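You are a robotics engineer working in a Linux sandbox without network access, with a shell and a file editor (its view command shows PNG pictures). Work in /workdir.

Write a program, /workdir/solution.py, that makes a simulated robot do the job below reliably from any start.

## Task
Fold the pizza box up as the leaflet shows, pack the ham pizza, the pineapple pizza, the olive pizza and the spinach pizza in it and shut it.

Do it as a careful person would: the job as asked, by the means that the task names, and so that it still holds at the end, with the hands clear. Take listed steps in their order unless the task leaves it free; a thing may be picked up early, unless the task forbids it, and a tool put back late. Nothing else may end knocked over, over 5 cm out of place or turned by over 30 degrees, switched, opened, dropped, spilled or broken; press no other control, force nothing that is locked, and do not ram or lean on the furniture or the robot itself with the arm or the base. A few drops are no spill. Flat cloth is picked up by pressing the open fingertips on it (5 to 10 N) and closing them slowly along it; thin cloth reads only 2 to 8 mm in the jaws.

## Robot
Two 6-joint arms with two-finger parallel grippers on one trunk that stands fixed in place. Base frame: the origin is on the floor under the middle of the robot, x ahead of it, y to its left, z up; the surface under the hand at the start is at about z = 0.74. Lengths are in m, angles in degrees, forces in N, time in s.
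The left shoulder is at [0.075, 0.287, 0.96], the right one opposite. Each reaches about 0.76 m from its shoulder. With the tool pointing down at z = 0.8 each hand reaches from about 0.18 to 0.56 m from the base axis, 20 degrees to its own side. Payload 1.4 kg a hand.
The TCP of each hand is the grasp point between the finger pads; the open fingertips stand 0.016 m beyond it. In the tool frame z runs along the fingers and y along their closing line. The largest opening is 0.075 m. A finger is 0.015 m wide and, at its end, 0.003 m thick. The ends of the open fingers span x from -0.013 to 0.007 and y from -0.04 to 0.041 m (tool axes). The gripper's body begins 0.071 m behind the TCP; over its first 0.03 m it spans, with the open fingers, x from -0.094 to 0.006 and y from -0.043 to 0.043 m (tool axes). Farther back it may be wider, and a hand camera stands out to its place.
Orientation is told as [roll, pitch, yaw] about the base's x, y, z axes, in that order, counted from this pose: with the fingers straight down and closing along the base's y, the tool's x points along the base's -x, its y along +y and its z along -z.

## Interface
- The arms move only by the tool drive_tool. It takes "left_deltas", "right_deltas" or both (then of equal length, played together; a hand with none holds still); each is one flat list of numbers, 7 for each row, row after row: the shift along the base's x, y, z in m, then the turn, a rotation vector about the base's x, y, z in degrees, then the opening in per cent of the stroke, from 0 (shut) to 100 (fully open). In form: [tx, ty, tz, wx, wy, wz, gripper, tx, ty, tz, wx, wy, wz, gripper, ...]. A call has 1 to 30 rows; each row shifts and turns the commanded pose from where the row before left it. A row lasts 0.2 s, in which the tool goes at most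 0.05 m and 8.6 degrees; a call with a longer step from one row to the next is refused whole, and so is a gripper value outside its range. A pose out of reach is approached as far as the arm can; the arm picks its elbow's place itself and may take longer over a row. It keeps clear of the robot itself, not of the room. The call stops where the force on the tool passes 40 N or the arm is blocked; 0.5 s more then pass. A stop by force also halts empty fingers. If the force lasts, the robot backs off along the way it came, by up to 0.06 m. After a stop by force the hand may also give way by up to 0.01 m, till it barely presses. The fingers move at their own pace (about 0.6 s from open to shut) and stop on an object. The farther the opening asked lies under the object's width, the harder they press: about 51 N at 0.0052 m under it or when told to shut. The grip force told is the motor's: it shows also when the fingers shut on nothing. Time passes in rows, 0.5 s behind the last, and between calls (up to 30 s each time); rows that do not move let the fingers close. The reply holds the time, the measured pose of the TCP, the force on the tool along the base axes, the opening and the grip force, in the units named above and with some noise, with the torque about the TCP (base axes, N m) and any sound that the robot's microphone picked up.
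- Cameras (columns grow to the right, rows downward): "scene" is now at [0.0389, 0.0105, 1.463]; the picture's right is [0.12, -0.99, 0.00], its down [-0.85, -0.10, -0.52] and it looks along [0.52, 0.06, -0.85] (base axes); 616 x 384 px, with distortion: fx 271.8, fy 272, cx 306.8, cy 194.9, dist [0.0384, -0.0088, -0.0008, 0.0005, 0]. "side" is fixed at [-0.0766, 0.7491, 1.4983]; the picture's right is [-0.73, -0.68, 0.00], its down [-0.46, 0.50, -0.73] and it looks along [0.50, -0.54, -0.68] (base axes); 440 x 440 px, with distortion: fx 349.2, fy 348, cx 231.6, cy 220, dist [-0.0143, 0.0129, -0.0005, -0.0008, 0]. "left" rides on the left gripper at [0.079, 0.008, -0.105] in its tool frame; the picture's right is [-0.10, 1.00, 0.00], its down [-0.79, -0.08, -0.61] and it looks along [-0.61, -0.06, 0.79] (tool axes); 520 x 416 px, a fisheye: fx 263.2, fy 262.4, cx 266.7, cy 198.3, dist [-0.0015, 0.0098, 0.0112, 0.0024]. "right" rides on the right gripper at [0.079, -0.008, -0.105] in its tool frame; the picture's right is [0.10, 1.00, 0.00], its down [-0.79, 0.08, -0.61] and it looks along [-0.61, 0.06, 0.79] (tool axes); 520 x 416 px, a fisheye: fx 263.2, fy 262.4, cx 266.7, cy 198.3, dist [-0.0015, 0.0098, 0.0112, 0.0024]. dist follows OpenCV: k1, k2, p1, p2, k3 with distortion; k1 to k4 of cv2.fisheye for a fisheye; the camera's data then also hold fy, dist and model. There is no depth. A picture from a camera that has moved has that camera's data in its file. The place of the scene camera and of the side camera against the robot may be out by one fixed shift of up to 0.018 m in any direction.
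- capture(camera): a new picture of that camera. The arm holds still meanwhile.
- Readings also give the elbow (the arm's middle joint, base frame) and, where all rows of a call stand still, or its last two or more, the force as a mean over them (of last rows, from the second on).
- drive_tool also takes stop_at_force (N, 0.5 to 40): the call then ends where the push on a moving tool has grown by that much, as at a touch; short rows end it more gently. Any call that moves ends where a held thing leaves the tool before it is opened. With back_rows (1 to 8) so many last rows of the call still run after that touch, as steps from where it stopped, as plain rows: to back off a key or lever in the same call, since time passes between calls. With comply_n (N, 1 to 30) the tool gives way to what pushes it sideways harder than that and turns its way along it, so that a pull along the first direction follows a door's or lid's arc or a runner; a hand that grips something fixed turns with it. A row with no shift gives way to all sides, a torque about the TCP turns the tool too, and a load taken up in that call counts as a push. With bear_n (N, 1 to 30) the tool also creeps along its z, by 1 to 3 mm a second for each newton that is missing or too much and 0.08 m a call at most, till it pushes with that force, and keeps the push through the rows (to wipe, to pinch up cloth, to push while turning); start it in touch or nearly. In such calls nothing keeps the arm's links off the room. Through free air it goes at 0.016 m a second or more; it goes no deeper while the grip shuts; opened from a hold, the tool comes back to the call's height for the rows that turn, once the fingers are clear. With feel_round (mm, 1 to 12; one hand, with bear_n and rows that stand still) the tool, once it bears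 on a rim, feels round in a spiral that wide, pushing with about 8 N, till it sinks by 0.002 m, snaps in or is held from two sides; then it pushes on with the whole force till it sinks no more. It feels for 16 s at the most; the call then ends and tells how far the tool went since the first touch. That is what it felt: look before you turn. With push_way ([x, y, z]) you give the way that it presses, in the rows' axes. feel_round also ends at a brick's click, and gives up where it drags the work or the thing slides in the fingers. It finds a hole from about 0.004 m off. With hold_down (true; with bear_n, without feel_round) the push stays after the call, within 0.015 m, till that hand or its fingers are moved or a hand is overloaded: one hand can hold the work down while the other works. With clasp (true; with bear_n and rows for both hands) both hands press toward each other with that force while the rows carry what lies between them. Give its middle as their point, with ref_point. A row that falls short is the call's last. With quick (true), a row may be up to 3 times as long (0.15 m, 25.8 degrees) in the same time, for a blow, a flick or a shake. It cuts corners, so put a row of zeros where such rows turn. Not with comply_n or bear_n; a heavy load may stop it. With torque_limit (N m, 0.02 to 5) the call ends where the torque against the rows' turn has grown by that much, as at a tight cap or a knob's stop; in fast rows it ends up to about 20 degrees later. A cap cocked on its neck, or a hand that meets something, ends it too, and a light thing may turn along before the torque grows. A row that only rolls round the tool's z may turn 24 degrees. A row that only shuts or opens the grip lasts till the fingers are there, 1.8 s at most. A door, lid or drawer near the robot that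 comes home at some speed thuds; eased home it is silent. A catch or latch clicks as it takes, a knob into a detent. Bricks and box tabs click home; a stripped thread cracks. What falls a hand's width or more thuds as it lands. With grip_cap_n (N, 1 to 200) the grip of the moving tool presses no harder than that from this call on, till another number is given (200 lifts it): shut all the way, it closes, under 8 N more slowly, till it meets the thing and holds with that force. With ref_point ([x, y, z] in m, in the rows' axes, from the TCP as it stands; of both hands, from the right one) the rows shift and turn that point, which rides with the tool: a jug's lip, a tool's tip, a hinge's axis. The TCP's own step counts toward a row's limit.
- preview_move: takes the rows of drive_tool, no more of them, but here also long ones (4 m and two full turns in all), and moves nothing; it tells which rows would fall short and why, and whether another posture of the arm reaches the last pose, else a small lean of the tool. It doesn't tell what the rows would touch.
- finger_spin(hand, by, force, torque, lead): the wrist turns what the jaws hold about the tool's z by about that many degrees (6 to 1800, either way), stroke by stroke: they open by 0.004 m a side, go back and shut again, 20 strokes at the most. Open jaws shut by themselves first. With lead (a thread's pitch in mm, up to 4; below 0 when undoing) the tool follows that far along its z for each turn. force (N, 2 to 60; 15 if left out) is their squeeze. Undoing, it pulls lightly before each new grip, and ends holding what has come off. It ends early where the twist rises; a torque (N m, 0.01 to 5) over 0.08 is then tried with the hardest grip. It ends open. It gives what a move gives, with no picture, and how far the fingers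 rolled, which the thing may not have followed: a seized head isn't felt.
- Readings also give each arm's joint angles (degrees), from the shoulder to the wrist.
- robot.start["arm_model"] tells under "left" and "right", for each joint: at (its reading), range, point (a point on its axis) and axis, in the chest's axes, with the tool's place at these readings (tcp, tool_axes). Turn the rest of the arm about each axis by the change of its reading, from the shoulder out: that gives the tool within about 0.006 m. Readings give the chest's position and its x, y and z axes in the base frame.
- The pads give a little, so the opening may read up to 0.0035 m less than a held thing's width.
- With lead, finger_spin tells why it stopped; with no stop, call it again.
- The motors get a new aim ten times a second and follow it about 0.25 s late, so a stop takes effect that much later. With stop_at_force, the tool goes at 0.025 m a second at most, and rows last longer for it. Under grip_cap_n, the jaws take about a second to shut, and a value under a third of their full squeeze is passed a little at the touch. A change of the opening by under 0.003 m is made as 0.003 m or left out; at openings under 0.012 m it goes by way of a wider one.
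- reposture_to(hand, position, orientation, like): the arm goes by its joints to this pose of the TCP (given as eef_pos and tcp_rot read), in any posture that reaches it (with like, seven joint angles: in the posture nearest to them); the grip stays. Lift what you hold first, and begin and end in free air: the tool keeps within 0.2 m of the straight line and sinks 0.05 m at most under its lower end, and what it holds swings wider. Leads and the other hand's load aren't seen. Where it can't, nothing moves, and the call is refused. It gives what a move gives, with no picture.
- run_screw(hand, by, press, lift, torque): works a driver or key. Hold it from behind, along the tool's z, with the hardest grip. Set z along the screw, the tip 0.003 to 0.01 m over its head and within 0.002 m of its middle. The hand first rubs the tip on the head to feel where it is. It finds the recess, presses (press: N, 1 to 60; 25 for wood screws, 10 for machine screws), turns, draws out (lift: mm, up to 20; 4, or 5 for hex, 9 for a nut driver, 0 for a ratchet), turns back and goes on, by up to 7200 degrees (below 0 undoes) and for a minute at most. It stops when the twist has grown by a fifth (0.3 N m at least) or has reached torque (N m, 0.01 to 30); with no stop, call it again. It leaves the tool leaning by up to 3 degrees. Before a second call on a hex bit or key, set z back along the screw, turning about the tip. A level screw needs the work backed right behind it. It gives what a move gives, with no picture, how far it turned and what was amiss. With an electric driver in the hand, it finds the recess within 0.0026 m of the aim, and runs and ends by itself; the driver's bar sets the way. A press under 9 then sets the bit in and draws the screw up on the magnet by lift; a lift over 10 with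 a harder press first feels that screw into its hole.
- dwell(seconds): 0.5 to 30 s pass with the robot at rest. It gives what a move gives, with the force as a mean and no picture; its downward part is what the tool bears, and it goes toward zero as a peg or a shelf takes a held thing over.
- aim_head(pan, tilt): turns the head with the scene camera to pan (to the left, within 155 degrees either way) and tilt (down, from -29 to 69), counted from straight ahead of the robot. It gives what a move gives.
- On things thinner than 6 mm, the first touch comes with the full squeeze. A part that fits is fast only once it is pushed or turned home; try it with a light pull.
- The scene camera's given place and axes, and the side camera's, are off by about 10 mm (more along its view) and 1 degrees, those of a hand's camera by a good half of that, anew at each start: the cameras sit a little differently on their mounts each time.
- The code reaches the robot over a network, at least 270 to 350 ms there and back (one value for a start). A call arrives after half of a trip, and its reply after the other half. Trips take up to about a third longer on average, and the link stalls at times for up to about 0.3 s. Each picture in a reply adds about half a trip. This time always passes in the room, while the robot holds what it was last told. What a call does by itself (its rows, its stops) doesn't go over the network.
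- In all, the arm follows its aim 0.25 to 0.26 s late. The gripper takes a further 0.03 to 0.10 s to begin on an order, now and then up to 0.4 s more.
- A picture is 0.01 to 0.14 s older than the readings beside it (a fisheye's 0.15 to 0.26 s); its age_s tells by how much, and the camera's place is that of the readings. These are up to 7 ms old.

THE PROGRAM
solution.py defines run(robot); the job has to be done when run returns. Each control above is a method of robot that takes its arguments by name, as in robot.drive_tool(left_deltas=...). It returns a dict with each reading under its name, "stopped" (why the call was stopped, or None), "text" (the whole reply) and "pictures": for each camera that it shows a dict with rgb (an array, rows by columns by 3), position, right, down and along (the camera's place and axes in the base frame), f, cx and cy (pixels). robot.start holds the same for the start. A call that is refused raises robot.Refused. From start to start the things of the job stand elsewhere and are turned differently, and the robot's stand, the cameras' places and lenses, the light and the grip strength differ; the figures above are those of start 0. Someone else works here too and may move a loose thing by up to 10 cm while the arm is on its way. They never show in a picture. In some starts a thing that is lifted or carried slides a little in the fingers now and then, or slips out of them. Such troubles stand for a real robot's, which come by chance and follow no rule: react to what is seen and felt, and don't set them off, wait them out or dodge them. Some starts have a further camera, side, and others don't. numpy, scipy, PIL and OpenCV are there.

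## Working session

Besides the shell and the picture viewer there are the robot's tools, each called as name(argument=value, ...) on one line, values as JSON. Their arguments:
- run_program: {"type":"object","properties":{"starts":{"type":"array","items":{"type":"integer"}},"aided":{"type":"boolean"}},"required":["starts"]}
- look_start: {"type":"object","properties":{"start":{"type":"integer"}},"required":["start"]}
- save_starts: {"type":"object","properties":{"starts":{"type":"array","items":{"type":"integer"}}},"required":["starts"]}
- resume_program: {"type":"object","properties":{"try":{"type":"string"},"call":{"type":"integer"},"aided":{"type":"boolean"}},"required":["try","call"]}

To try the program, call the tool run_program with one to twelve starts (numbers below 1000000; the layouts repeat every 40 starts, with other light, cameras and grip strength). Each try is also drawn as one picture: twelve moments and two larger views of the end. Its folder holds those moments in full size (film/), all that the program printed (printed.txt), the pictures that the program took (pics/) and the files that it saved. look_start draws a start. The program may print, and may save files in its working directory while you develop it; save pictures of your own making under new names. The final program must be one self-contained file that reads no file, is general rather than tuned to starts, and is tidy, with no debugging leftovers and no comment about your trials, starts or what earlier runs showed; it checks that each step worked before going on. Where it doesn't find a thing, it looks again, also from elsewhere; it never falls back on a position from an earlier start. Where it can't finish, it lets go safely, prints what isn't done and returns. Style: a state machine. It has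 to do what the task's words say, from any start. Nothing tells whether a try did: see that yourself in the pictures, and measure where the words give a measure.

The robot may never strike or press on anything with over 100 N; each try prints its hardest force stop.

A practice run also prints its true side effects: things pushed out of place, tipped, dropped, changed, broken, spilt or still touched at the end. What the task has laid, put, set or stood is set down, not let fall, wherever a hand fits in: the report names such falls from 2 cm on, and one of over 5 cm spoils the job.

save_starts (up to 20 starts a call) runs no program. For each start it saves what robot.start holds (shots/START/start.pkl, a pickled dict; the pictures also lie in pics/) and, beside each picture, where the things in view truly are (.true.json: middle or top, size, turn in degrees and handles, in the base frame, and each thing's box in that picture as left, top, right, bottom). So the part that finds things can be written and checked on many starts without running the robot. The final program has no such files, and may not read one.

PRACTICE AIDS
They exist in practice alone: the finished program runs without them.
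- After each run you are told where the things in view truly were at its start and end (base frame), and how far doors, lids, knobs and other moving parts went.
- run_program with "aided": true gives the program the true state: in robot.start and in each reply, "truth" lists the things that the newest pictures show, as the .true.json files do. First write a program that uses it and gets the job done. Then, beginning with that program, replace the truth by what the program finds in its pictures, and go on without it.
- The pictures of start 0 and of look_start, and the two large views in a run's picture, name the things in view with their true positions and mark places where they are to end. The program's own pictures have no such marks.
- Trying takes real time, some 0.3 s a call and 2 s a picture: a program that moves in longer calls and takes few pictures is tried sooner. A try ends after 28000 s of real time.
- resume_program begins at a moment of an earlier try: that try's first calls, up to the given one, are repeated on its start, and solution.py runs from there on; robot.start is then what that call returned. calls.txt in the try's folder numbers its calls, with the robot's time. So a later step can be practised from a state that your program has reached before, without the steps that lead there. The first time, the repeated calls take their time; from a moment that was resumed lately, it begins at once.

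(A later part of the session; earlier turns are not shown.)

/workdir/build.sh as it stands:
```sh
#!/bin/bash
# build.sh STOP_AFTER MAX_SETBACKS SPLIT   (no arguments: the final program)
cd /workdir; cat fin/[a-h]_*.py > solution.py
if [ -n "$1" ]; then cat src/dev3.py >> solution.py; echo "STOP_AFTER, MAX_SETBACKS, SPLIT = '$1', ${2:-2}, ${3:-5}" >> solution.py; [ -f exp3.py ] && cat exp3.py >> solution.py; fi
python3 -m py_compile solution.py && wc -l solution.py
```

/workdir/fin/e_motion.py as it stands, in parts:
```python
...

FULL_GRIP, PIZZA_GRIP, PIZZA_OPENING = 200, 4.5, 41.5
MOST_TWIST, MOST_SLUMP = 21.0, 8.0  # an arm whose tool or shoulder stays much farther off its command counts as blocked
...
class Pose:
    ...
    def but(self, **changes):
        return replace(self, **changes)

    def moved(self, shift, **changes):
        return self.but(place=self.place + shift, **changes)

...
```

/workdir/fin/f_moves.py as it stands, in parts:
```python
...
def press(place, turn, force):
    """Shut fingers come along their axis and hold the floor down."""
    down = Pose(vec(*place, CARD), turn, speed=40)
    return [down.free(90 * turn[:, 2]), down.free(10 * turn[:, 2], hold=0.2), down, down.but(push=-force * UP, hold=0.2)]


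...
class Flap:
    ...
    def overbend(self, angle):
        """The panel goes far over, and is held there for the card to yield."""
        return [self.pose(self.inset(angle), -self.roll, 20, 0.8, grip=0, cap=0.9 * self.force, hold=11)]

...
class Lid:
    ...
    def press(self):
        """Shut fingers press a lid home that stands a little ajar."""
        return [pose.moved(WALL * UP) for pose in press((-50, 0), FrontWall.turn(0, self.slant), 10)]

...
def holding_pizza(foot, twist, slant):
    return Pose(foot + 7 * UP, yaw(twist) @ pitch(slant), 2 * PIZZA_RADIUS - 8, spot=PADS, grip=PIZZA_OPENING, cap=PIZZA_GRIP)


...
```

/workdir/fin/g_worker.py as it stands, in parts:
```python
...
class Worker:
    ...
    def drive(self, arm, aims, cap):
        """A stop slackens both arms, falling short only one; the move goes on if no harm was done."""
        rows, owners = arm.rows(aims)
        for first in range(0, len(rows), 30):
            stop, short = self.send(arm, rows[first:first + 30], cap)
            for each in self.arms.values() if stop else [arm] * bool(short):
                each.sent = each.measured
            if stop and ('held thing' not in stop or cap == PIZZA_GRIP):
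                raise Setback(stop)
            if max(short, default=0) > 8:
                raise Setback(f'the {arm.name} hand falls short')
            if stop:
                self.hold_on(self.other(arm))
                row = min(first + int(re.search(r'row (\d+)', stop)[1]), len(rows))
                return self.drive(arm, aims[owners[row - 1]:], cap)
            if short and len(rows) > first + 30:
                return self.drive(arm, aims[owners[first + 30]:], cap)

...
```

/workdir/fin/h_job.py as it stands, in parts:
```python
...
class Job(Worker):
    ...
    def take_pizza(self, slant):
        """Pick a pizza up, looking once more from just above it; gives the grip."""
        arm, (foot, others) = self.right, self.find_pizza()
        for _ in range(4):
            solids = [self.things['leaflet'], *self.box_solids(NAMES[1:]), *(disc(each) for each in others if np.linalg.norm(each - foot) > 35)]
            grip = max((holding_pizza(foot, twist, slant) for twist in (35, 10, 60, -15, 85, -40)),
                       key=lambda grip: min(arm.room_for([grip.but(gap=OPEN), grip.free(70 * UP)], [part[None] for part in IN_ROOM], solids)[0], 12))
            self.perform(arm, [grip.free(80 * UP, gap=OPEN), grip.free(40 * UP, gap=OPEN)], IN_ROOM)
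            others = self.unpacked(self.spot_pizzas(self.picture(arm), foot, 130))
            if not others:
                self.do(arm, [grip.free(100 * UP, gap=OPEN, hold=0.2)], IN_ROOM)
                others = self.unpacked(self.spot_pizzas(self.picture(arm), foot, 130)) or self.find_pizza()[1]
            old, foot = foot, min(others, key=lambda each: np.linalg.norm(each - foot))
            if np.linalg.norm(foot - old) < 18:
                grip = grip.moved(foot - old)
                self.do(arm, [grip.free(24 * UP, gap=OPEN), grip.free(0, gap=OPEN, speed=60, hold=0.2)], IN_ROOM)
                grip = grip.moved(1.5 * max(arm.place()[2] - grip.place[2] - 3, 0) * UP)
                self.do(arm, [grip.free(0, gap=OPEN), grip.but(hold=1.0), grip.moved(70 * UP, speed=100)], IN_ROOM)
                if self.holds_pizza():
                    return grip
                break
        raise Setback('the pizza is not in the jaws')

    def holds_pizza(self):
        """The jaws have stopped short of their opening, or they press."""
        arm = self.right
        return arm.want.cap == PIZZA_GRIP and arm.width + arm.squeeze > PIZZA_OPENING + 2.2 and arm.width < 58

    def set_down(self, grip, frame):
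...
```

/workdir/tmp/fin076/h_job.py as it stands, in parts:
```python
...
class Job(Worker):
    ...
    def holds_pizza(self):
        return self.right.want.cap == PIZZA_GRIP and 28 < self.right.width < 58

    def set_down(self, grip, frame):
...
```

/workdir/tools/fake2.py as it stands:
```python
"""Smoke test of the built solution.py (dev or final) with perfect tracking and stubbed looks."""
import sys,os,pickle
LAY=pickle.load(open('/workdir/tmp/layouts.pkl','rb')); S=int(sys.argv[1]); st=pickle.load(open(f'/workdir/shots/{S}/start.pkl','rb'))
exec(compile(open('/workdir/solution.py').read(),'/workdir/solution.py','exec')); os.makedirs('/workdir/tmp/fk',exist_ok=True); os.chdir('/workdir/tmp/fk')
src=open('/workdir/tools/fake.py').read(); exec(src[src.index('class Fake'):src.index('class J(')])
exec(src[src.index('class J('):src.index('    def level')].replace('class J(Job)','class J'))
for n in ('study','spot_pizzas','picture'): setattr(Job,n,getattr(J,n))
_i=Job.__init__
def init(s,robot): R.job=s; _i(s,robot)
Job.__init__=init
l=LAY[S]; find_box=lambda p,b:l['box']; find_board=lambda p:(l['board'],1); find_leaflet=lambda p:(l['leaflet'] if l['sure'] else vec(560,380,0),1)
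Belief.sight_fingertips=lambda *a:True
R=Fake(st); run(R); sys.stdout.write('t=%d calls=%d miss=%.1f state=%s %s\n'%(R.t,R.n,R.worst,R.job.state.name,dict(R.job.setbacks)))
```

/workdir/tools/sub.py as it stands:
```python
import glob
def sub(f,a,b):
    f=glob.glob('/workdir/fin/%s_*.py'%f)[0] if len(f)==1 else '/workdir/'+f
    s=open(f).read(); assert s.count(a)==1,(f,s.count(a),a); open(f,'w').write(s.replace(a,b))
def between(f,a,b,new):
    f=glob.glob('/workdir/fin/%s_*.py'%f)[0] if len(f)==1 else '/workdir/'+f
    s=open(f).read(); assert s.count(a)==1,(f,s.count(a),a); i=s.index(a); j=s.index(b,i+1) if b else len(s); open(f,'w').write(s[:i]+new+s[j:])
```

```bash
cd /workdir; mv exp3.py tmp/exp3_078.py; python3 - <<'E'
import sys; sys.path.insert(0,'/workdir/tools')
from sub import *
sub('e',"FULL_GRIP, PIZZA_GRIP, PIZZA_OPENING = 200, 4.5, 41.5","FULL_GRIP, PIZZA_GRIP = 200, 2.5")
sub('f',"grip=PIZZA_OPENING, cap","grip=0, cap")
sub('g',"if stop and ('held thing' not in stop or cap == PIZZA_GRIP):","if stop and 'held thing' not in stop:")
sub('h','''        """The jaws have stopped short of their opening, or they press."""
        arm = self.right
        return arm.want.cap == PIZZA_GRIP and arm.width + arm.squeeze > PIZZA_OPENING + 2.2 and arm.width < 58
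''','''        return self.right.want.cap == PIZZA_GRIP and 28 < self.right.width < 58
''')
sub('h',"grip.but(hold=1.0), grip.moved(70","grip.but(hold=1.2), grip.moved(70")
E
./build.sh DONE 3 5 && time python3 tools/fake2.py 5 | tail -15; grep -h "held thing" runs/077_start*/dev.txt | cut -c1-150 | sort | uniq -c | sort -rn | head -5; grep -n "held" runs/076_start*/dev.txt | wc -l
```

```text
1989 solution.py
t=978 calls=395 miss=0.1 state=DONE {}
      2 823 PRINT Setback in packing the pizzas: stopped in row 9 (right hand): the held thing left the tool; the commanded pose is now the measured one
      2 823 !! stopped in row 9 (right hand): the held thing left the tool; the commanded pose is now the
      2 515 !! stopped in row 4 (left hand): the held thing left the tool; the commanded pose is now the 
      1 941 PRINT Setback in packing the pizzas: stopped in row 8 (right hand): the held thing left the tool; the commanded pose is now the measured one
      1 941 !! stopped in row 8 (right hand): the held thing left the tool; the commanded pose is now the
42
real	0m33.963s
user	0m33.066s
sys	0m0.839s
```

```bash
cd /workdir; cat tools/plan.py | head -40; time python3 tools/plan.py 0 17 19 22 25 28 2>&1 | cut -c1-420
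```

```text
from vis import *
import time
LAY=pickle.load(open('tmp/layouts.pkl','rb'))
class P(Job):
    def carry(s,placing,grip):
        s.belief.state[BOX]=placing; s.txt+=' >%d,%d,%d'%tuple(placing)
    def arrange(s,ways,later=(),name=''):
        w=Job.arrange(s,ways,later); s.txt+=' %s%d:%d'%(name,[w is x for x in ways].index(True),s.room(w.needs())[0]); return w
def make(s,k=0):
    st=pickle.load(open(f'shots/{s}/start.pkl','rb')); j=P(types.SimpleNamespace(start=st)); j.txt=''; l=LAY[s]
    j.belief.state[BOX]=l['box']; lf=l['leaflet'] if l['sure'] else vec(560,380,0)
    for h in HANDS: j.belief.state[OFFSET[h]]=k*vec(0,-.65,.8,-1,0,0)
    import vis
    vis.find_board=lambda p:(l["board"],1); vis.find_leaflet=lambda p:(lf,1)
    j.place_things(Picture('scene',st['pictures']['scene'])); return j
def sim(s,k):
    j=make(s,k); E=lambda n,a:j.belief.expect(n,a,1)
    j.arrange(side_walls(LEFT),name='ls'); E('left side',88)
    j.arrange(side_walls(RIGHT),[[Ear(x,BACK)] for x in (LEFT,RIGHT)],'rs'); E('right side',88)
    ears=[Ear(RIGHT,BACK),Ear(LEFT,BACK),Ear(RIGHT,FRONT),Ear(LEFT,FRONT)]; steps=[[e] for e in ears]+[inner_walls(),hooks()]
    for i,e in enumerate(ears): j.arrange([e],steps[i+1:i+3],''.join(w[0] for w in e.panel.split())); E(e.panel,90)
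    j.arrange(inner_walls(),[hooks(),[FrontWall()]],'iw'); E('inner wall',90); j.arrange(hooks(),[[FrontWall()]],'hk'); E('front wall',33)
    j.arrange([FrontWall()],name='fw'); E('front wall',89); E('wall top',88)
    steps=[wings(LEFT),wings(RIGHT),lid_flaps()]
    for i,f in enumerate(steps): j.arrange(f,steps[i+1:],['lw','rw','fl'][i]); E(f[0].panel,88)
    j.arrange([BackWall()],[slots(*SLOT_PLACES[0]),slots(*SLOT_PLACES[-1])],'bw'); E('back wall',39)
    for p in SLOT_PLACES: j.arrange(slots(*p),[slots(*SLOT_PLACES[-1])],'p')
    j.arrange(j.lids(),name='lid')
    print(s,LAY[s]['box'].round(),j.txt,flush=True)
if __name__=='__main__':
    for s in map(int,sys.argv[2:]): t=time.time(); sim(s,float(sys.argv[1])); print('   %.0fs'%(time.time()-t))
17 [330. 206.   4.]  ls2:17 rs2:14 >300,200,0 rbe0:25 lbe0:22 >460,140,-20 rfe0:5 lfe0:21 >440,180,10 iw1:15 hk0:17 >460,140,0 fw0:7 >240,240,-10 lw2:19 rw2:18 >200,120,40 fl1:18 >340,140,0 bw0:14 p1:37 p1:39 p0:26 p1:26 >340,180,20 lid2:21
   26s
19 [441. 204.   3.]  ls0:20 rs0:18 >300,200,0 rbe0:33 lbe0:22 >460,120,-10 rfe0:16 lfe0:22 >440,100,10 iw1:17 hk0:20 fw0:10 >240,100,30 lw3:21 rw0:14 fl1:14 >340,100,30 bw0:22 p0:43 p0:43 p0:43 p0:43 lid0:30
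   20s
22 [360. 225.   6.]  ls3:20 rs2:17 >300,180,10 rbe0:15 lbe0:24 >380,180,10 rfe0:4 >420,180,0 lfe0:17 iw0:9 hk0:12 >460,160,-10 fw0:3 >220,300,-20 lw2:20 rw0:21 >200,100,40 fl1:18 >360,180,10 bw0:13 >300,160,10 p0:33 p1:15 p0:33 p1:27 >340,180,20 lid2:21
   21s
25 [383. 164.  -2.]  ls3:21 rs0:20 >340,160,0 rbe0:32 lbe0:24 >460,120,-10 rfe0:16 lfe0:22 >440,80,20 iw1:20 hk0:22 fw0:8 >220,80,20 lw3:21 rw0:14 fl1:13 >340,80,20 bw0:26 p0:43 p0:29 p0:43 p0:43 lid2:13
   20s
28 [430. 242. -12.]  ls0:21 rs0:21 >320,220,-10 rbe0:13 lbe0:20 >420,160,0 rfe0:3 lfe0:17 >440,180,10 iw1:15 hk0:17 >460,160,-10 fw0:3 >280,140,40 lw3:21 rw0:14 fl1:8 >340,140,30 bw0:17 p0:39 p0:43 p0:37 p0:26 lid0:17
   13s
real	1m40.365s
user	1m39.221s
sys	0m1.283s
```

```bash
cd /workdir; ./build.sh DONE 4 5; rm -rf tmp/fin079; cp -r fin tmp/fin079
```

```text
1989 solution.py
```

run_program(starts=[57,58,59,60,61,62,63,64,65,66,68,69], aided=true)

```text
start 57: the program ran to its end; ended at 2827 s after 1090 calls; force stops 1, the hardest at 40 N; side effects: none; picture: runs/079_start57/film.png
truly, at the start (base frame, m): pizza box middle [0.33, 0.206, 0.741], turned -86.0 degrees; ham pizza middle [0.404, -0.111, 0.759], turned -95.0 degrees; pizza box inside top [0.332, 0.207, 0.743], turned -86.0 degrees; pineapple pizza middle [0.412, -0.021, 0.759], turned -25.0 degrees; olive pizza middle [0.314, -0.103, 0.759], turned 45.0 degrees; spinach pizza middle [0.323, -0.013, 0.759], turned 115.0 degrees; pizza box left side middle [0.321, 0.324, 0.741], turned to 0.0 degrees (shut 90.0, open 0.0); pizza box front wall middle [0.217, 0.198, 0.741], turned to -0.0 degrees (shut 90.0, open 0.0); pizza box back wall middle [0.443, 0.215, 0.741], turned to -0.0 degrees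 (shut 90.0, open 0.0); pizza box wall top middle [0.19, 0.196, 0.741], turned to -0.0 degrees (shut 90.0, open 0.0); pizza box left front ear middle [0.207, 0.315, 0.741], turned to -0.0 degrees (shut 90.0, open 0.0); pizza box left back ear middle [0.434, 0.333, 0.741], turned to 0.0 degrees (shut 90.0, open 0.0); pizza box right side middle [0.339, 0.089, 0.741], turned to 0.0 degrees (shut 90.0, open 0.0); pizza box inner wall middle [0.163, 0.193, 0.741], turned to 0.0 degrees (shut 90.0, open 0.0); pizza box right front ear middle [0.225, 0.08, 0.741], turned to -0.0 degrees (shut 90.0, open 0.0); pizza box right back ear middle [0.452, 0.097, 0.741], turned to 0.0 degrees (shut 90.0, open 0.0)
truly, at the end (base frame, m): pizza box middle [0.31, 0.154, 0.741], turned -37.0 degrees; ham pizza middle [0.321, 0.107, 0.752], turned -22.0 degrees; pizza box inside top [0.311, 0.155, 0.743], turned -37.0 degrees; pineapple pizza middle [0.259, 0.152, 0.752], turned 48.0 degrees; olive pizza middle [0.358, 0.164, 0.752], turned 123.0 degrees; spinach pizza middle [0.304, 0.204, 0.752], turned 163.0 degrees; pizza box left lid wing middle [0.331, 0.329, 0.858], turned to 90.9 degrees (shut 90.0, open 0.0); pizza box lid flap middle [0.427, 0.308, 0.933], turned to 75.4 degrees (shut 90.0, open 0.0); pizza box lid middle [0.411, 0.287, 0.846], turned to 20.2 degrees (shut 90.0, open 0.0); pizza box left back ear middle [0.308, 0.262, 0.766], turned to 91.0 degrees (shut 90.0, open 0.0); pizza box left side middle [0.235, 0.211, 0.766], turned to 89.1 degrees (shut 90.0, open 0.0); pizza box back wall middle [0.375, 0.239, 0.757], turned to 40.5 degrees (shut 90.0, open 0.0); box leaflet middle [0.531, 0.622, 0.873], turned -73.0 degrees; pizza box right lid wing middle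 [0.497, 0.221, 0.85], turned to 7.3 degrees (shut 90.0, open 0.0); napkin middle [0.536, -0.348, 0.759], its own corners [[0.519, -0.426, 0.741], [0.457, -0.328, 0.741], [0.628, -0.251, 0.741], [0.66, -0.429, 0.741]], 32% lying open; pizza box right back ear middle [0.415, 0.181, 0.766], turned to 91.2 degrees (shut 90.0, open 0.0)
truly, parts that move: pizza box left side turns from 90 (shut) to 0 (open) degrees: 0 at the start, 0 to 142.3 on the way, 89.1 at the end; pizza box front wall turns from 90 (shut) to 0 (open) degrees: -0 at the start, -0.5 to 90.9 on the way, 89.4 at the end; pizza box back wall turns from 90 (shut) to 0 (open) degrees: -0 at the start, -1.9 to 90 on the way, 40.5 at the end; pizza box wall top turns from 90 (shut) to 0 (open) degrees: -0 at the start, -0 to 90.8 on the way, 87.6 at the end; pizza box left front ear turns from 90 (shut) to 0 (open) degrees: -0 at the start, -13 to 145.7 on the way, 89.6 at the end; pizza box left back ear turns from 90 (shut) to 0 (open) degrees: 0 at the start, -13.3 to 160.6 on the way, 91 at the end; pizza box right side turns from 90 (shut) to 0 (open) degrees: 0 at the start, 0 to 140.2 on the way, 89.1 at the end; pizza box inner wall turns from 90 (shut) to 0 (open) degrees: 0 at the start, 0 to 122.4 on the way, 91.6 at the end

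start 58: the program ran to its end; ended at 2845 s after 1075 calls; force stops 1, the hardest at 40 N; side effects: none; picture: runs/079_start58/film.png
truly, at the start (base frame, m): pizza box middle [0.393, 0.075, 0.741], turned -92.0 degrees; ham pizza middle [0.483, -0.153, 0.759], turned -2.0 degrees; pizza box inside top [0.395, 0.075, 0.743], turned -92.0 degrees; pineapple pizza middle [0.394, -0.15, 0.759], turned 68.0 degrees; olive pizza middle [0.48, -0.242, 0.759], turned 138.0 degrees; spinach pizza middle [0.391, -0.239, 0.759], turned -152.0 degrees; pizza box front wall middle [0.28, 0.078, 0.741], turned to -0.0 degrees (shut 90.0, open 0.0); small beech board middle [0.437, -0.196, 0.745], turned -2.0 degrees; pizza box wall top middle [0.252, 0.079, 0.741], turned to -0.0 degrees (shut 90.0, open 0.0); pizza box inner wall middle [0.225, 0.08, 0.741], turned to 0.0 degrees (shut 90.0, open 0.0); pizza box right front ear middle [0.275, -0.04, 0.741], turned to -0.0 degrees (shut 90.0, open 0.0); pizza box left front ear middle [0.281, 0.196, 0.741], turned to -0.0 degrees (shut 90.0, open 0.0); pizza box right side middle [0.39, -0.043, 0.741], turned to 0.0 degrees (shut 90.0, open 0.0); pizza box left side middle [0.396, 0.193, 0.741], turned to 0.0 degrees (shut 90.0, open 0.0); pizza box back wall middle [0.506, 0.072, 0.741], turned to -0.0 degrees (shut 90.0, open 0.0); pizza box right back ear middle [0.502, -0.046, 0.741], turned to 0.0 degrees (shut 90.0, open 0.0)
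truly, at the end (base frame, m): pizza box middle [0.292, 0.022, 0.741], turned -49.0 degrees; ham pizza middle [0.244, 0.023, 0.752], turned 58.0 degrees; pizza box inside top [0.293, 0.023, 0.743], turned -49.0 degrees; pineapple pizza middle [0.296, 0.075, 0.752], turned 109.0 degrees; olive pizza middle [0.289, -0.029, 0.752], turned -161.0 degrees; spinach pizza middle [0.342, 0.02, 0.752], turned -113.0 degrees; pizza box left lid wing middle [0.363, 0.202, 0.848], turned to 91.5 degrees (shut 90.0, open 0.0); box leaflet middle [0.524, 0.442, 0.873], turned -93.0 degrees; napkin middle [0.536, -0.498, 0.759], its own corners [[0.519, -0.576, 0.741], [0.457, -0.478, 0.741], [0.627, -0.401, 0.741], [0.66, -0.579, 0.741]], 32% lying open; pizza box lid flap middle [0.465, 0.173, 0.911], turned to 77.7 degrees (shut 90.0, open 0.0); small beech board middle [0.441, -0.2, 0.745], turned -3.0 degrees; pizza box lid middle [0.431, 0.143, 0.833], turned to 9.2 degrees (shut 90.0, open 0.0); pizza box left back ear middle [0.311, 0.128, 0.766], turned to 93.2 degrees (shut 90.0, open 0.0); pizza box left side middle [0.23, 0.093, 0.766], turned to 89.1 degrees (shut 90.0, open 0.0)
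truly, parts that move: pizza box front wall turns from 90 (shut) to 0 (open) degrees: -0 at the start, -0.7 to 91.3 on the way, 89.4 at the end; pizza box wall top turns from 90 (shut) to 0 (open) degrees: -0 at the start, -0.1 to 95.8 on the way, 88.8 at the end; pizza box inner wall turns from 90 (shut) to 0 (open) degrees: 0 at the start, -0.6 to 104 on the way, 90.3 at the end; pizza box right front ear turns from 90 (shut) to 0 (open) degrees: -0 at the start, -10.2 to 139.8 on the way, 89.6 at the end; pizza box left front ear turns from 90 (shut) to 0 (open) degrees: -0 at the start, -13.4 to 142.7 on the way, 89.6 at the end; pizza box right side turns from 90 (shut) to 0 (open) degrees: 0 at the start, 0 to 141 on the way, 89.1 at the end; pizza box left side turns from 90 (shut) to 0 (open) degrees: 0 at the start, 0 to 142.5 on the way, 89.1 at the end; pizza box back wall turns from 90 (shut) to 0 (open) degrees: -0 at the start, -1.6 to 90.5 on the way, 38.1 at the end

start 59: the program ran to its end; ended at 2705 s after 994 calls; force stops 1, the hardest at 40 N; side effects: none; picture: runs/079_start59/film.png
truly, at the start (base frame, m): pizza box middle [0.441, 0.204, 0.741], turned -87.0 degrees; ham pizza middle [0.546, -0.159, 0.759], turned -77.0 degrees; pizza box inside top [0.443, 0.204, 0.743], turned -87.0 degrees; pineapple pizza middle [0.525, -0.071, 0.759], turned -7.0 degrees; olive pizza middle [0.458, -0.179, 0.759], turned 63.0 degrees; spinach pizza middle [0.438, -0.092, 0.759], turned 133.0 degrees; pizza box wall top middle [0.301, 0.197, 0.741], turned to -0.0 degrees (shut 90.0, open 0.0); pizza box right front ear middle [0.333, 0.08, 0.741], turned to -0.0 degrees (shut 90.0, open 0.0); pizza box inner wall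 middle [0.274, 0.195, 0.741], turned to 0.0 degrees (shut 90.0, open 0.0); pizza box front wall middle [0.328, 0.198, 0.741], turned to -0.0 degrees (shut 90.0, open 0.0); pizza box right side middle [0.448, 0.086, 0.741], turned to 0.0 degrees (shut 90.0, open 0.0); pizza box left front ear middle [0.32, 0.316, 0.741], turned to -0.0 degrees (shut 90.0, open 0.0); pizza box left side middle [0.435, 0.322, 0.741], turned to 0.0 degrees (shut 90.0, open 0.0); pizza box right back ear middle [0.56, 0.093, 0.741], turned to 0.0 degrees (shut 90.0, open 0.0); pizza box back wall middle [0.554, 0.21, 0.741], turned to -0.0 degrees (shut 90.0, open 0.0); napkin middle [0.636, -0.398, 0.759], its own corners [[0.619, -0.476, 0.741], [0.557, -0.378, 0.741], [0.728, -0.301, 0.741], [0.76, -0.479, 0.741]], 32% lying open
truly, at the end (base frame, m): pizza box middle [0.282, 0.074, 0.741], turned -64.0 degrees; ham pizza middle [0.27, 0.032, 0.752], turned -50.0 degrees; pizza box inside top [0.284, 0.075, 0.743], turned -64.0 degrees; pineapple pizza middle [0.244, 0.096, 0.752], turned 16.0 degrees; olive pizza middle [0.336, 0.06, 0.752], turned 89.0 degrees; spinach pizza middle [0.304, 0.125, 0.752], turned 161.0 degrees; pizza box left lid wing middle [0.306, 0.187, 0.856], turned to 86.0 degrees (shut 90.0, open 0.0); pizza box left side middle [0.24, 0.159, 0.766], turned to 88.7 degrees (shut 90.0, open 0.0); pizza box left back ear middle [0.326, 0.171, 0.766], turned to 96.6 degrees (shut 90.0, open 0.0); pizza box lid flap middle [0.325, 0.095, 0.951], turned to 29.4 degrees (shut 90.0, open 0.0); pizza box lid middle [0.363, 0.114, 0.859], turned to 56.3 degrees (shut 90.0, open 0.0); pizza box left front ear middle [0.176, 0.094, 0.766], turned to 89.6 degrees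 (shut 90.0, open 0.0); pizza box back wall middle [0.375, 0.12, 0.761], turned to 53.0 degrees (shut 90.0, open 0.0)
truly, parts that move: pizza box wall top turns from 90 (shut) to 0 (open) degrees: -0 at the start, -0.1 to 82.5 on the way, 78.4 at the end; pizza box right front ear turns from 90 (shut) to 0 (open) degrees: -0 at the start, -9.2 to 139 on the way, 89.6 at the end; pizza box inner wall turns from 90 (shut) to 0 (open) degrees: 0 at the start, -0.1 to 131.3 on the way, 100.6 at the end; pizza box front wall turns from 90 (shut) to 0 (open) degrees: -0 at the start, -1.1 to 90.8 on the way, 89.5 at the end; pizza box right side turns from 90 (shut) to 0 (open) degrees: 0 at the start, 0 to 140.5 on the way, 88.8 at the end; pizza box left front ear turns from 90 (shut) to 0 (open) degrees: -0 at the start, -13 to 145 on the way, 89.6 at the end; pizza box left side turns from 90 (shut) to 0 (open) degrees: 0 at the start, 0 to 142.3 on the way, 88.7 at the end; pizza box right back ear turns from 90 (shut) to 0 (open) degrees: 0 at the start, -9.5 to 158.5 on the way, 94.6 at the end

start 60: the program ran to its end; ended at 1336 s after 531 calls; force stops 2, the hardest at 40 N; side effects: none; picture: runs/079_start60/film.png
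truly, at the start (base frame, m): pizza box middle [0.394, 0.308, 0.741], turned -98.0 degrees; ham pizza middle [0.514, 0.022, 0.759], turned 7.0 degrees; pizza box inside top [0.396, 0.307, 0.743], turned -98.0 degrees; pineapple pizza middle [0.425, 0.011, 0.759], turned 77.0 degrees; olive pizza middle [0.525, -0.067, 0.759], turned 147.0 degrees; spinach pizza middle [0.436, -0.078, 0.759], turned -143.0 degrees; pizza box right front ear middle [0.263, 0.207, 0.741], turned to -0.0 degrees (shut 90.0, open 0.0); pizza box right side middle [0.377, 0.191, 0.741], turned to 0.0 degrees (shut 90.0, open 0.0); pizza box front wall middle [0.282, 0.324, 0.741], turned to -0.0 degrees (shut 90.0, open 0.0); pizza box wall top middle [0.255, 0.328, 0.741], turned to -0.0 degrees (shut 90.0, open 0.0); pizza box inner wall middle [0.228, 0.332, 0.741], turned to 0.0 degrees (shut 90.0, open 0.0); pizza box right back ear middle [0.489, 0.175, 0.741], turned to 0.0 degrees (shut 90.0, open 0.0); pizza box back wall middle [0.506, 0.291, 0.741], turned to -0.0 degrees (shut 90.0, open 0.0); napkin middle [0.586, -0.298, 0.759], its own corners [[0.569, -0.376, 0.741], [0.507, -0.278, 0.741], [0.678, -0.201, 0.741], [0.71, -0.379, 0.741]], 32% lying open; pizza box left front ear middle [0.297, 0.441, 0.741], turned to -0.0 degrees (shut 90.0, open 0.0); pizza box left side middle [0.411, 0.425, 0.741], turned to 0.0 degrees (shut 90.0, open 0.0)
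truly, at the end (base frame, m): pizza box middle [0.453, 0.201, 0.741], turned -100.0 degrees; ham pizza middle [0.514, 0.022, 0.759], turned 7.0 degrees; pizza box inside top [0.455, 0.201, 0.743], turned -100.0 degrees; pineapple pizza middle [0.425, 0.011, 0.759], turned 77.0 degrees; olive pizza middle [0.525, -0.067, 0.759], turned 147.0 degrees; spinach pizza middle [0.436, -0.078, 0.759], turned -143.0 degrees; pizza box left front ear middle [0.378, 0.283, 0.768], turned to 84.8 degrees (shut 90.0, open 0.0); pizza box inner wall middle [0.334, 0.222, 0.793], turned to 83.1 degrees (shut 90.0, open 0.0); pizza box wall top middle [0.324, 0.224, 0.771], turned to 4.2 degrees (shut 90.0, open 0.0); pizza box front wall middle [0.346, 0.22, 0.755], turned to 34.7 degrees (shut 90.0, open 0.0); pizza box left side middle [0.47, 0.296, 0.766], turned to 84.6 degrees (shut 90.0, open 0.0); pizza box right front ear middle [0.352, 0.148, 0.77], turned to 80.4 degrees (shut 90.0, open 0.0); box leaflet middle [0.593, 0.652, 0.873], turned -90.0 degrees; pizza box left back ear middle [0.547, 0.255, 0.768], turned to 95.2 degrees (shut 90.0, open 0.0)
truly, parts that move: pizza box right front ear turns from 90 (shut) to 0 (open) degrees: -0 at the start, -13.5 to 136.2 on the way, 80.4 at the end; pizza box right side turns from 90 (shut) to 0 (open) degrees: 0 at the start, 0 to 142.5 on the way, 80.3 at the end; pizza box front wall turns from 90 (shut) to 0 (open) degrees: -0 at the start, -0.4 to 66.9 on the way, 34.7 at the end; pizza box wall top turns from 90 (shut) to 0 (open) degrees: -0 at the start, -0.1 to 15.9 on the way, 4.2 at the end; pizza box inner wall turns from 90 (shut) to 0 (open) degrees: 0 at the start, -0.1 to 139.3 on the way, 83.1 at the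 end; pizza box right back ear turns from 90 (shut) to 0 (open) degrees: 0 at the start, -13.8 to 156.5 on the way, 90.6 at the end; pizza box back wall turns from 90 (shut) to 0 (open) degrees: -0 at the start, -1.8 to 0.2 on the way, 0 at the end; pizza box left front ear turns from 90 (shut) to 0 (open) degrees: -0 at the start, -11.6 to 142.8 on the way, 84.8 at the end

start 61: the program ran to its end; ended at 2116 s after 871 calls; force stops 0; side effects: none; picture: runs/079_start61/film.png
truly, at the start (base frame, m): pizza box middle [0.322, 0.116, 0.741], turned -98.0 degrees; ham pizza middle [0.356, -0.146, 0.759], turned 121.0 degrees; pizza box inside top [0.324, 0.115, 0.743], turned -98.0 degrees; pineapple pizza middle [0.402, -0.224, 0.759], turned -169.0 degrees; olive pizza middle [0.434, -0.1, 0.759], turned -99.0 degrees; spinach pizza middle [0.48, -0.178, 0.759], turned -29.0 degrees; small beech board middle [0.418, -0.162, 0.745], turned 121.0 degrees; pizza box right side middle [0.306, -0.001, 0.741], turned to 0.0 degrees (shut 90.0, open 0.0); pizza box right front ear middle [0.192, 0.015, 0.741], turned to -0.0 degrees (shut 90.0, open 0.0); pizza box front wall middle [0.21, 0.131, 0.741], turned to -0.0 degrees (shut 90.0, open 0.0); pizza box wall top middle [0.183, 0.135, 0.741], turned to -0.0 degrees (shut 90.0, open 0.0); pizza box right back ear middle [0.417, -0.017, 0.741], turned to 0.0 degrees (shut 90.0, open 0.0); pizza box inner wall middle [0.156, 0.139, 0.741], turned to -0.0 degrees (shut 90.0, open 0.0); pizza box back wall middle [0.434, 0.1, 0.741], turned to -0.0 degrees (shut 90.0, open 0.0); pizza box left side middle [0.339, 0.233, 0.741], turned to 0.0 degrees (shut 90.0, open 0.0); pizza box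 right lid wing middle [0.53, -0.023, 0.741], turned to 0.0 degrees (shut 90.0, open 0.0)
truly, at the end (base frame, m): pizza box middle [0.325, 0.095, 0.741], turned -68.0 degrees; ham pizza middle [0.283, 0.118, 0.752], turned 142.0 degrees; pizza box inside top [0.326, 0.096, 0.743], turned -68.0 degrees; pineapple pizza middle [0.311, 0.053, 0.752], turned -153.0 degrees; olive pizza middle [0.347, 0.142, 0.752], turned -78.0 degrees; spinach pizza middle [0.376, 0.076, 0.752], turned -8.0 degrees; box leaflet middle [0.533, 0.519, 0.873], turned -79.0 degrees; pizza box left lid wing middle [0.294, 0.179, 0.772], turned to 90.5 degrees (shut 90.0, open 0.0); pizza box left side middle [0.289, 0.182, 0.766], turned to 89.5 degrees (shut 90.0, open 0.0); napkin middle [0.536, -0.448, 0.759], its own corners [[0.519, -0.526, 0.741], [0.457, -0.428, 0.741], [0.627, -0.351, 0.741], [0.66, -0.529, 0.741]], 32% lying open; pizza box left back ear middle [0.378, 0.19, 0.766], turned to 90.0 degrees (shut 90.0, open 0.0); pizza box left front ear middle [0.221, 0.123, 0.766], turned to 89.6 degrees (shut 90.0, open 0.0); small beech board middle [0.419, -0.164, 0.745], turned 120.0 degrees; pizza box lid middle [0.331, 0.098, 0.79], turned to 92.1 degrees (shut 90.0, open 0.0); pizza box back wall middle [0.408, 0.13, 0.766], turned to 87.4 degrees (shut 90.0, open 0.0); pizza box wall top middle [0.245, 0.063, 0.789], turned to 91.3 degrees (shut 90.0, open 0.0)
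truly, parts that move: pizza box right side turns from 90 (shut) to 0 (open) degrees: 0 at the start, 0 to 141.4 on the way, 89.5 at the end; pizza box right front ear turns from 90 (shut) to 0 (open) degrees: -0 at the start, -11.2 to 138.3 on the way, 89.6 at the end; pizza box front wall turns from 90 (shut) to 0 (open) degrees: -0 at the start, -1.1 to 91.7 on the way, 89.4 at the end; pizza box wall top turns from 90 (shut) to 0 (open) degrees: -0 at the start, -0.1 to 91.4 on the way, 91.3 at the end; pizza box right back ear turns from 90 (shut) to 0 (open) degrees: 0 at the start, -11.5 to 155.4 on the way, 90 at the end; pizza box inner wall turns from 90 (shut) to 0 (open) degrees: -0 at the start, -0.1 to 104.4 on the way, 87.8 at the end; pizza box back wall turns from 90 (shut) to 0 (open) degrees: -0 at the start, -2 to 87.4 on the way, 87.4 at the end; pizza box left side turns from 90 (shut) to 0 (open) degrees: 0 at the start, 0 to 142 on the way, 89.5 at the end

start 62: the program ran to its end; ended at 3015 s after 1401 calls; force stops 14, the hardest at 40 N; side effects: none; picture: runs/079_start62/film.png
truly, at the start (base frame, m): pizza box middle [0.36, 0.225, 0.741], turned -84.0 degrees; ham pizza middle [0.358, -0.09, 0.759], turned -180.0 degrees; pizza box inside top [0.362, 0.226, 0.743], turned -84.0 degrees; pineapple pizza middle [0.448, -0.09, 0.759], turned -110.0 degrees; olive pizza middle [0.358, 0.0, 0.759], turned -40.0 degrees; spinach pizza middle [0.448, 0.0, 0.759], turned 30.0 degrees; pizza box front wall middle [0.248, 0.214, 0.741], turned to -0.0 degrees (shut 90.0, open 0.0); pizza box right side middle [0.372, 0.108, 0.741], turned to 0.0 degrees (shut 90.0, open 0.0); small beech board middle [0.403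, -0.045, 0.745], turned -180.0 degrees; pizza box wall top middle [0.22, 0.211, 0.741], turned to -0.0 degrees (shut 90.0, open 0.0); pizza box right front ear middle [0.258, 0.096, 0.741], turned to -0.0 degrees (shut 90.0, open 0.0); pizza box inner wall middle [0.194, 0.208, 0.741], turned to -0.0 degrees (shut 90.0, open 0.0); pizza box back wall middle [0.473, 0.237, 0.741], turned to -0.0 degrees (shut 90.0, open 0.0); pizza box left side middle [0.348, 0.343, 0.741], turned to 0.0 degrees (shut 90.0, open 0.0); pizza box right back ear middle [0.484, 0.119, 0.741], turned to 0.0 degrees (shut 90.0, open 0.0); pizza box left front ear middle [0.234, 0.331, 0.741], turned to -0.0 degrees (shut 90.0, open 0.0)
truly, at the end (base frame, m): pizza box middle [0.425, 0.175, 0.742], turned -76.0 degrees; ham pizza middle [0.358, -0.092, 0.759], turned -179.0 degrees; pizza box inside top [0.427, 0.175, 0.743], turned -76.0 degrees; pineapple pizza middle [0.448, -0.091, 0.759], turned -109.0 degrees; olive pizza middle [0.357, -0.002, 0.759], turned -39.0 degrees; spinach pizza middle [0.446, -0.001, 0.759], turned 32.0 degrees; pizza box left front ear middle [0.322, 0.218, 0.768], turned to 81.8 degrees (shut 90.0, open 0.0); pizza box left side middle [0.402, 0.268, 0.766], turned to 85.6 degrees (shut 90.0, open 0.0); pizza box inner wall middle [0.279, 0.139, 0.765], turned to 70.3 degrees (shut 90.0, open 0.0); pizza box left back ear middle [0.49, 0.262, 0.767], turned to 93.3 degrees (shut 90.0, open 0.0); box leaflet middle [0.583, 0.598, 0.873], turned -90.0 degrees; pizza box wall top middle [0.288, 0.141, 0.742], turned to 2.8 degrees (shut 90.0, open 0.0); pizza box front wall middle [0.315, 0.148, 0.742], turned to 0.6 degrees (shut 90.0, open 0.0); napkin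 middle [0.586, -0.348, 0.759], its own corners [[0.569, -0.426, 0.741], [0.507, -0.328, 0.741], [0.677, -0.251, 0.741], [0.71, -0.429, 0.741]], 32% lying open
truly, parts that move: pizza box front wall turns from 90 (shut) to 0 (open) degrees: -0 at the start, -0.2 to 5.2 on the way, 0.6 at the end; pizza box right side turns from 90 (shut) to 0 (open) degrees: 0 at the start, 0 to 142.9 on the way, 84 at the end; pizza box wall top turns from 90 (shut) to 0 (open) degrees: -0 at the start, -0 to 13.7 on the way, 2.8 at the end; pizza box right front ear turns from 90 (shut) to 0 (open) degrees: -0 at the start, -14.3 to 140.2 on the way, 81.1 at the end; pizza box inner wall turns from 90 (shut) to 0 (open) degrees: -0 at the start, -0 to 119.1 on the way, 70.3 at the end; pizza box back wall turns from 90 (shut) to 0 (open) degrees: -0 at the start, -1.4 to 0.4 on the way, -0 at the end; pizza box left side turns from 90 (shut) to 0 (open) degrees: 0 at the start, 0 to 143.3 on the way, 85.6 at the end; pizza box right back ear turns from 90 (shut) to 0 (open) degrees: 0 at the start, -14.5 to 156.4 on the way, 87.9 at the end

start 63: the program ran to its end; ended at 2627 s after 1028 calls; force stops 0; side effects: none; picture: runs/079_start63/film.png
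truly, at the start (base frame, m): pizza box middle [0.298, 0.182, 0.741], turned -88.0 degrees; ham pizza middle [0.415, -0.033, 0.759], turned -1.0 degrees; pizza box inside top [0.3, 0.182, 0.743], turned -88.0 degrees; pineapple pizza middle [0.325, -0.032, 0.759], turned 69.0 degrees; olive pizza middle [0.414, -0.123, 0.759], turned 139.0 degrees; spinach pizza middle [0.324, -0.122, 0.759], turned -151.0 degrees; pizza box back wall middle [0.411, 0.186, 0.741], turned to -0.0 degrees (shut 90.0, open 0.0); pizza box right side middle [0.303, 0.064, 0.741], turned to 0.0 degrees (shut 90.0, open 0.0); pizza box right back ear middle [0.416, 0.069, 0.741], turned to 0.0 degrees (shut 90.0, open 0.0); pizza box left side middle [0.293, 0.3, 0.741], turned to 0.0 degrees (shut 90.0, open 0.0); pizza box left back ear middle [0.405, 0.304, 0.741], turned to 0.0 degrees (shut 90.0, open 0.0); pizza box front wall middle [0.185, 0.177, 0.741], turned to -0.0 degrees (shut 90.0, open 0.0); pizza box lid middle [0.519, 0.191, 0.741], turned to 0.0 degrees (shut 90.0, open 0.0); pizza box wall top middle [0.157, 0.176, 0.741], turned to -0.0 degrees (shut 90.0, open 0.0); pizza box right lid wing middle [0.527, 0.083, 0.741], turned to 0.0 degrees (shut 90.0, open 0.0); pizza box right front ear middle [0.188, 0.059, 0.741], turned to -0.0 degrees (shut 90.0, open 0.0)
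truly, at the end (base frame, m): pizza box middle [0.292, 0.135, 0.741], turned -33.0 degrees; ham pizza middle [0.24, 0.127, 0.752], turned 76.0 degrees; pizza box inside top [0.293, 0.136, 0.743], turned -33.0 degrees; pineapple pizza middle [0.284, 0.189, 0.752], turned 146.0 degrees; olive pizza middle [0.303, 0.088, 0.752], turned -144.0 degrees; spinach pizza middle [0.341, 0.146, 0.752], turned -97.0 degrees; pizza box left lid wing middle [0.3, 0.315, 0.856], turned to 85.6 degrees (shut 90.0, open 0.0); pizza box lid flap middle [0.4, 0.301, 0.928], turned to 81.1 degrees (shut 90.0, open 0.0); pizza box lid middle [0.384, 0.277, 0.844], turned to 18.9 degrees (shut 90.0, open 0.0); pizza box left back ear middle [0.281, 0.242, 0.766], turned to 93.2 degrees (shut 90.0, open 0.0); pizza box left side middle [0.213, 0.186, 0.766], turned to 88.9 degrees (shut 90.0, open 0.0); pizza box back wall middle [0.35, 0.225, 0.757], turned to 39.7 degrees (shut 90.0, open 0.0); pizza box right lid wing middle [0.456, 0.214, 0.856], turned to 74.0 degrees (shut 90.0, open 0.0); napkin middle [0.536, -0.348, 0.759], its own corners [[0.519, -0.426, 0.741], [0.457, -0.328, 0.741], [0.628, -0.251, 0.741], [0.66, -0.429, 0.741]], 32% lying open; box leaflet middle [0.555, 0.622, 0.873], turned -97.0 degrees; pizza box right back ear middle [0.395, 0.169, 0.766], turned to 91.4 degrees (shut 90.0, open 0.0)
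truly, parts that move: pizza box back wall turns from 90 (shut) to 0 (open) degrees: -0 at the start, -1.4 to 90.6 on the way, 39.7 at the end; pizza box right side turns from 90 (shut) to 0 (open) degrees: 0 at the start, 0 to 142 on the way, 88.9 at the end; pizza box right back ear turns from 90 (shut) to 0 (open) degrees: 0 at the start, -12.6 to 154.9 on the way, 91.4 at the end; pizza box left side turns from 90 (shut) to 0 (open) degrees: 0 at the start, 0 to 142.5 on the way, 88.9 at the end; pizza box left back ear turns from 90 (shut) to 0 (open) degrees: 0 at the start, -13.7 to 158.9 on the way, 93.2 at the end; pizza box front wall turns from 90 (shut) to 0 (open) degrees: -0 at the start, -0.4 to 91.4 on the way, 89.4 at the end; pizza box lid turns from 90 (shut) to 0 (open) degrees: 0 at the start, -0.8 to 41.6 on the way, 18.9 at the end; pizza box wall top turns from 90 (shut) to 0 (open) degrees: -0 at the start, -1.8 to 87.2 on the way, 85 at the end

start 64: the program ran to its end; ended at 2566 s after 990 calls; force stops 2, the hardest at 42 N; side effects: none; picture: runs/079_start64/film.png
truly, at the start (base frame, m): pizza box middle [0.331, 0.151, 0.741], turned -107.0 degrees; ham pizza middle [0.533, -0.159, 0.759], turned -34.0 degrees; pizza box inside top [0.333, 0.15, 0.743], turned -107.0 degrees; pineapple pizza middle [0.458, -0.109, 0.759], turned 36.0 degrees; olive pizza middle [0.483, -0.234, 0.759], turned 106.0 degrees; spinach pizza middle [0.408, -0.184, 0.759], turned 176.0 degrees; small beech board middle [0.47, -0.172, 0.745], turned -34.0 degrees; pizza box right side middle [0.296, 0.038, 0.741], turned to 0.0 degrees (shut 90.0, open 0.0); pizza box right front ear middle [0.186, 0.072, 0.741], turned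 to -0.0 degrees (shut 90.0, open 0.0); pizza box front wall middle [0.223, 0.185, 0.741], turned to -0.0 degrees (shut 90.0, open 0.0); pizza box right back ear middle [0.403, 0.004, 0.741], turned to 0.0 degrees (shut 90.0, open 0.0); pizza box wall top middle [0.197, 0.193, 0.741], turned to -0.0 degrees (shut 90.0, open 0.0); pizza box inner wall middle [0.171, 0.201, 0.741], turned to -0.0 degrees (shut 90.0, open 0.0); pizza box back wall middle [0.439, 0.117, 0.741], turned to -0.0 degrees (shut 90.0, open 0.0); pizza box right lid wing middle [0.513, -0.02, 0.741], turned to 0.0 degrees (shut 90.0, open 0.0); pizza box left side middle [0.367, 0.263, 0.741], turned to 0.0 degrees (shut 90.0, open 0.0)
truly, at the end (base frame, m): pizza box middle [0.311, 0.012, 0.741], turned -51.0 degrees; ham pizza middle [0.36, 0.009, 0.752], turned 6.0 degrees; pizza box inside top [0.313, 0.013, 0.743], turned -51.0 degrees; pineapple pizza middle [0.315, 0.065, 0.752], turned 80.0 degrees; olive pizza middle [0.304, -0.029, 0.752], turned 145.0 degrees; spinach pizza middle [0.262, 0.025, 0.752], turned -144.0 degrees; pizza box left lid wing middle [0.391, 0.19, 0.847], turned to 91.4 degrees (shut 90.0, open 0.0); pizza box lid flap middle [0.492, 0.157, 0.91], turned to 75.2 degrees (shut 90.0, open 0.0); pizza box lid middle [0.456, 0.127, 0.832], turned to 8.9 degrees (shut 90.0, open 0.0); pizza box left back ear middle [0.336, 0.118, 0.766], turned to 92.2 degrees (shut 90.0, open 0.0); napkin middle [0.586, -0.448, 0.759], its own corners [[0.569, -0.526, 0.741], [0.507, -0.428, 0.741], [0.677, -0.351, 0.741], [0.71, -0.529, 0.741]], 32% lying open; pizza box right front ear middle [0.285, -0.092, 0.766], turned to 89.6 degrees (shut 90.0, open 0.0); pizza box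 left side middle [0.252, 0.086, 0.766], turned to 89.0 degrees (shut 90.0, open 0.0)
truly, parts that move: pizza box right side turns from 90 (shut) to 0 (open) degrees: 0 at the start, 0 to 141.6 on the way, 89 at the end; pizza box right front ear turns from 90 (shut) to 0 (open) degrees: -0 at the start, -11.6 to 143.2 on the way, 89.6 at the end; pizza box front wall turns from 90 (shut) to 0 (open) degrees: -0 at the start, -1.7 to 90.6 on the way, 89.4 at the end; pizza box right back ear turns from 90 (shut) to 0 (open) degrees: 0 at the start, -11.9 to 154.3 on the way, 90.6 at the end; pizza box wall top turns from 90 (shut) to 0 (open) degrees: -0 at the start, -0.1 to 89.1 on the way, 86.9 at the end; pizza box inner wall turns from 90 (shut) to 0 (open) degrees: -0 at the start, -0.6 to 126.4 on the way, 92.2 at the end; pizza box back wall turns from 90 (shut) to 0 (open) degrees: -0 at the start, -1.5 to 90.6 on the way, 37.9 at the end; pizza box right lid wing turns from 90 (shut) to 0 (open) degrees: 0 at the start, 0 to 154.5 on the way, 68.1 at the end

start 65: the program ran to its end; ended at 2459 s after 977 calls; force stops 1, the hardest at 40 N; side effects: none; picture: runs/079_start65/film.png
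truly, at the start (base frame, m): pizza box middle [0.383, 0.164, 0.741], turned -92.0 degrees; ham pizza middle [0.448, -0.107, 0.759], turned 106.0 degrees; pizza box inside top [0.385, 0.163, 0.743], turned -92.0 degrees; pineapple pizza middle [0.473, -0.194, 0.759], turned 176.0 degrees; olive pizza middle [0.535, -0.082, 0.759], turned -114.0 degrees; spinach pizza middle [0.56, -0.169, 0.759], turned -44.0 degrees; pizza box front wall middle [0.27, 0.168, 0.741], turned to -0.0 degrees (shut 90.0, open 0.0); pizza box wall top middle [0.242, 0.169, 0.741], turned to -0.0 degrees (shut 90.0, open 0.0); pizza box right side middle [0.378, 0.045, 0.741], turned to 0.0 degrees (shut 90.0, open 0.0); pizza box left side middle [0.387, 0.282, 0.741], turned to 0.0 degrees (shut 90.0, open 0.0); pizza box back wall middle [0.496, 0.159, 0.741], turned to -0.0 degrees (shut 90.0, open 0.0); pizza box inner wall middle [0.215, 0.17, 0.741], turned to -0.0 degrees (shut 90.0, open 0.0); pizza box right front ear middle [0.263, 0.05, 0.741], turned to -0.0 degrees (shut 90.0, open 0.0); pizza box left front ear middle [0.273, 0.286, 0.741], turned to -0.0 degrees (shut 90.0, open 0.0); pizza box right back ear middle [0.491, 0.041, 0.741], turned to 0.0 degrees (shut 90.0, open 0.0); pizza box left back ear middle [0.5, 0.277, 0.741], turned to 0.0 degrees (shut 90.0, open 0.0)
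truly, at the end (base frame, m): pizza box middle [0.327, 0.088, 0.741], turned -68.0 degrees; ham pizza middle [0.352, 0.134, 0.752], turned 128.0 degrees; pizza box inside top [0.328, 0.088, 0.743], turned -68.0 degrees; pineapple pizza middle [0.377, 0.069, 0.752], turned -162.0 degrees; olive pizza middle [0.285, 0.112, 0.752], turned -91.0 degrees; spinach pizza middle [0.313, 0.044, 0.752], turned -22.0 degrees; pizza box left side middle [0.291, 0.175, 0.766], turned to 89.6 degrees (shut 90.0, open 0.0); pizza box left lid wing middle [0.297, 0.172, 0.77], turned to 91.1 degrees (shut 90.0, open 0.0); pizza box left back ear middle [0.38, 0.182, 0.766], turned to 91.6 degrees (shut 90.0, open 0.0); pizza box left front ear middle [0.223, 0.116, 0.766], turned to 89.6 degrees (shut 90.0, open 0.0); pizza box lid middle [0.333, 0.09, 0.789], turned to 92.8 degrees (shut 90.0, open 0.0); pizza box back wall middle [0.41, 0.121, 0.766], turned to 87.6 degrees (shut 90.0, open 0.0); pizza box wall top middle [0.247, 0.055, 0.79], turned to 87.4 degrees (shut 90.0, open 0.0)
truly, parts that move: pizza box front wall turns from 90 (shut) to 0 (open) degrees: -0 at the start, -1.4 to 90.9 on the way, 89.4 at the end; pizza box wall top turns from 90 (shut) to 0 (open) degrees: -0 at the start, -0.1 to 89.6 on the way, 87.4 at the end; pizza box right side turns from 90 (shut) to 0 (open) degrees: 0 at the start, 0 to 140.6 on the way, 89.6 at the end; pizza box left side turns from 90 (shut) to 0 (open) degrees: 0 at the start, 0 to 143.9 on the way, 89.6 at the end; pizza box back wall turns from 90 (shut) to 0 (open) degrees: -0 at the start, -1.1 to 87.6 on the way, 87.6 at the end; pizza box inner wall turns from 90 (shut) to 0 (open) degrees: -0 at the start, -0.1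 to 121.9 on the way, 91.8 at the end; pizza box right front ear turns from 90 (shut) to 0 (open) degrees: -0 at the start, -9.4 to 138.9 on the way, 89.6 at the end; pizza box left front ear turns from 90 (shut) to 0 (open) degrees: -0 at the start, -17.6 to 143 on the way, 89.6 at the end

start 66: the program ran to its end; ended at 2739 s after 1161 calls; force stops 4, the hardest at 40 N; side effects: none; picture: runs/079_start66/film.png
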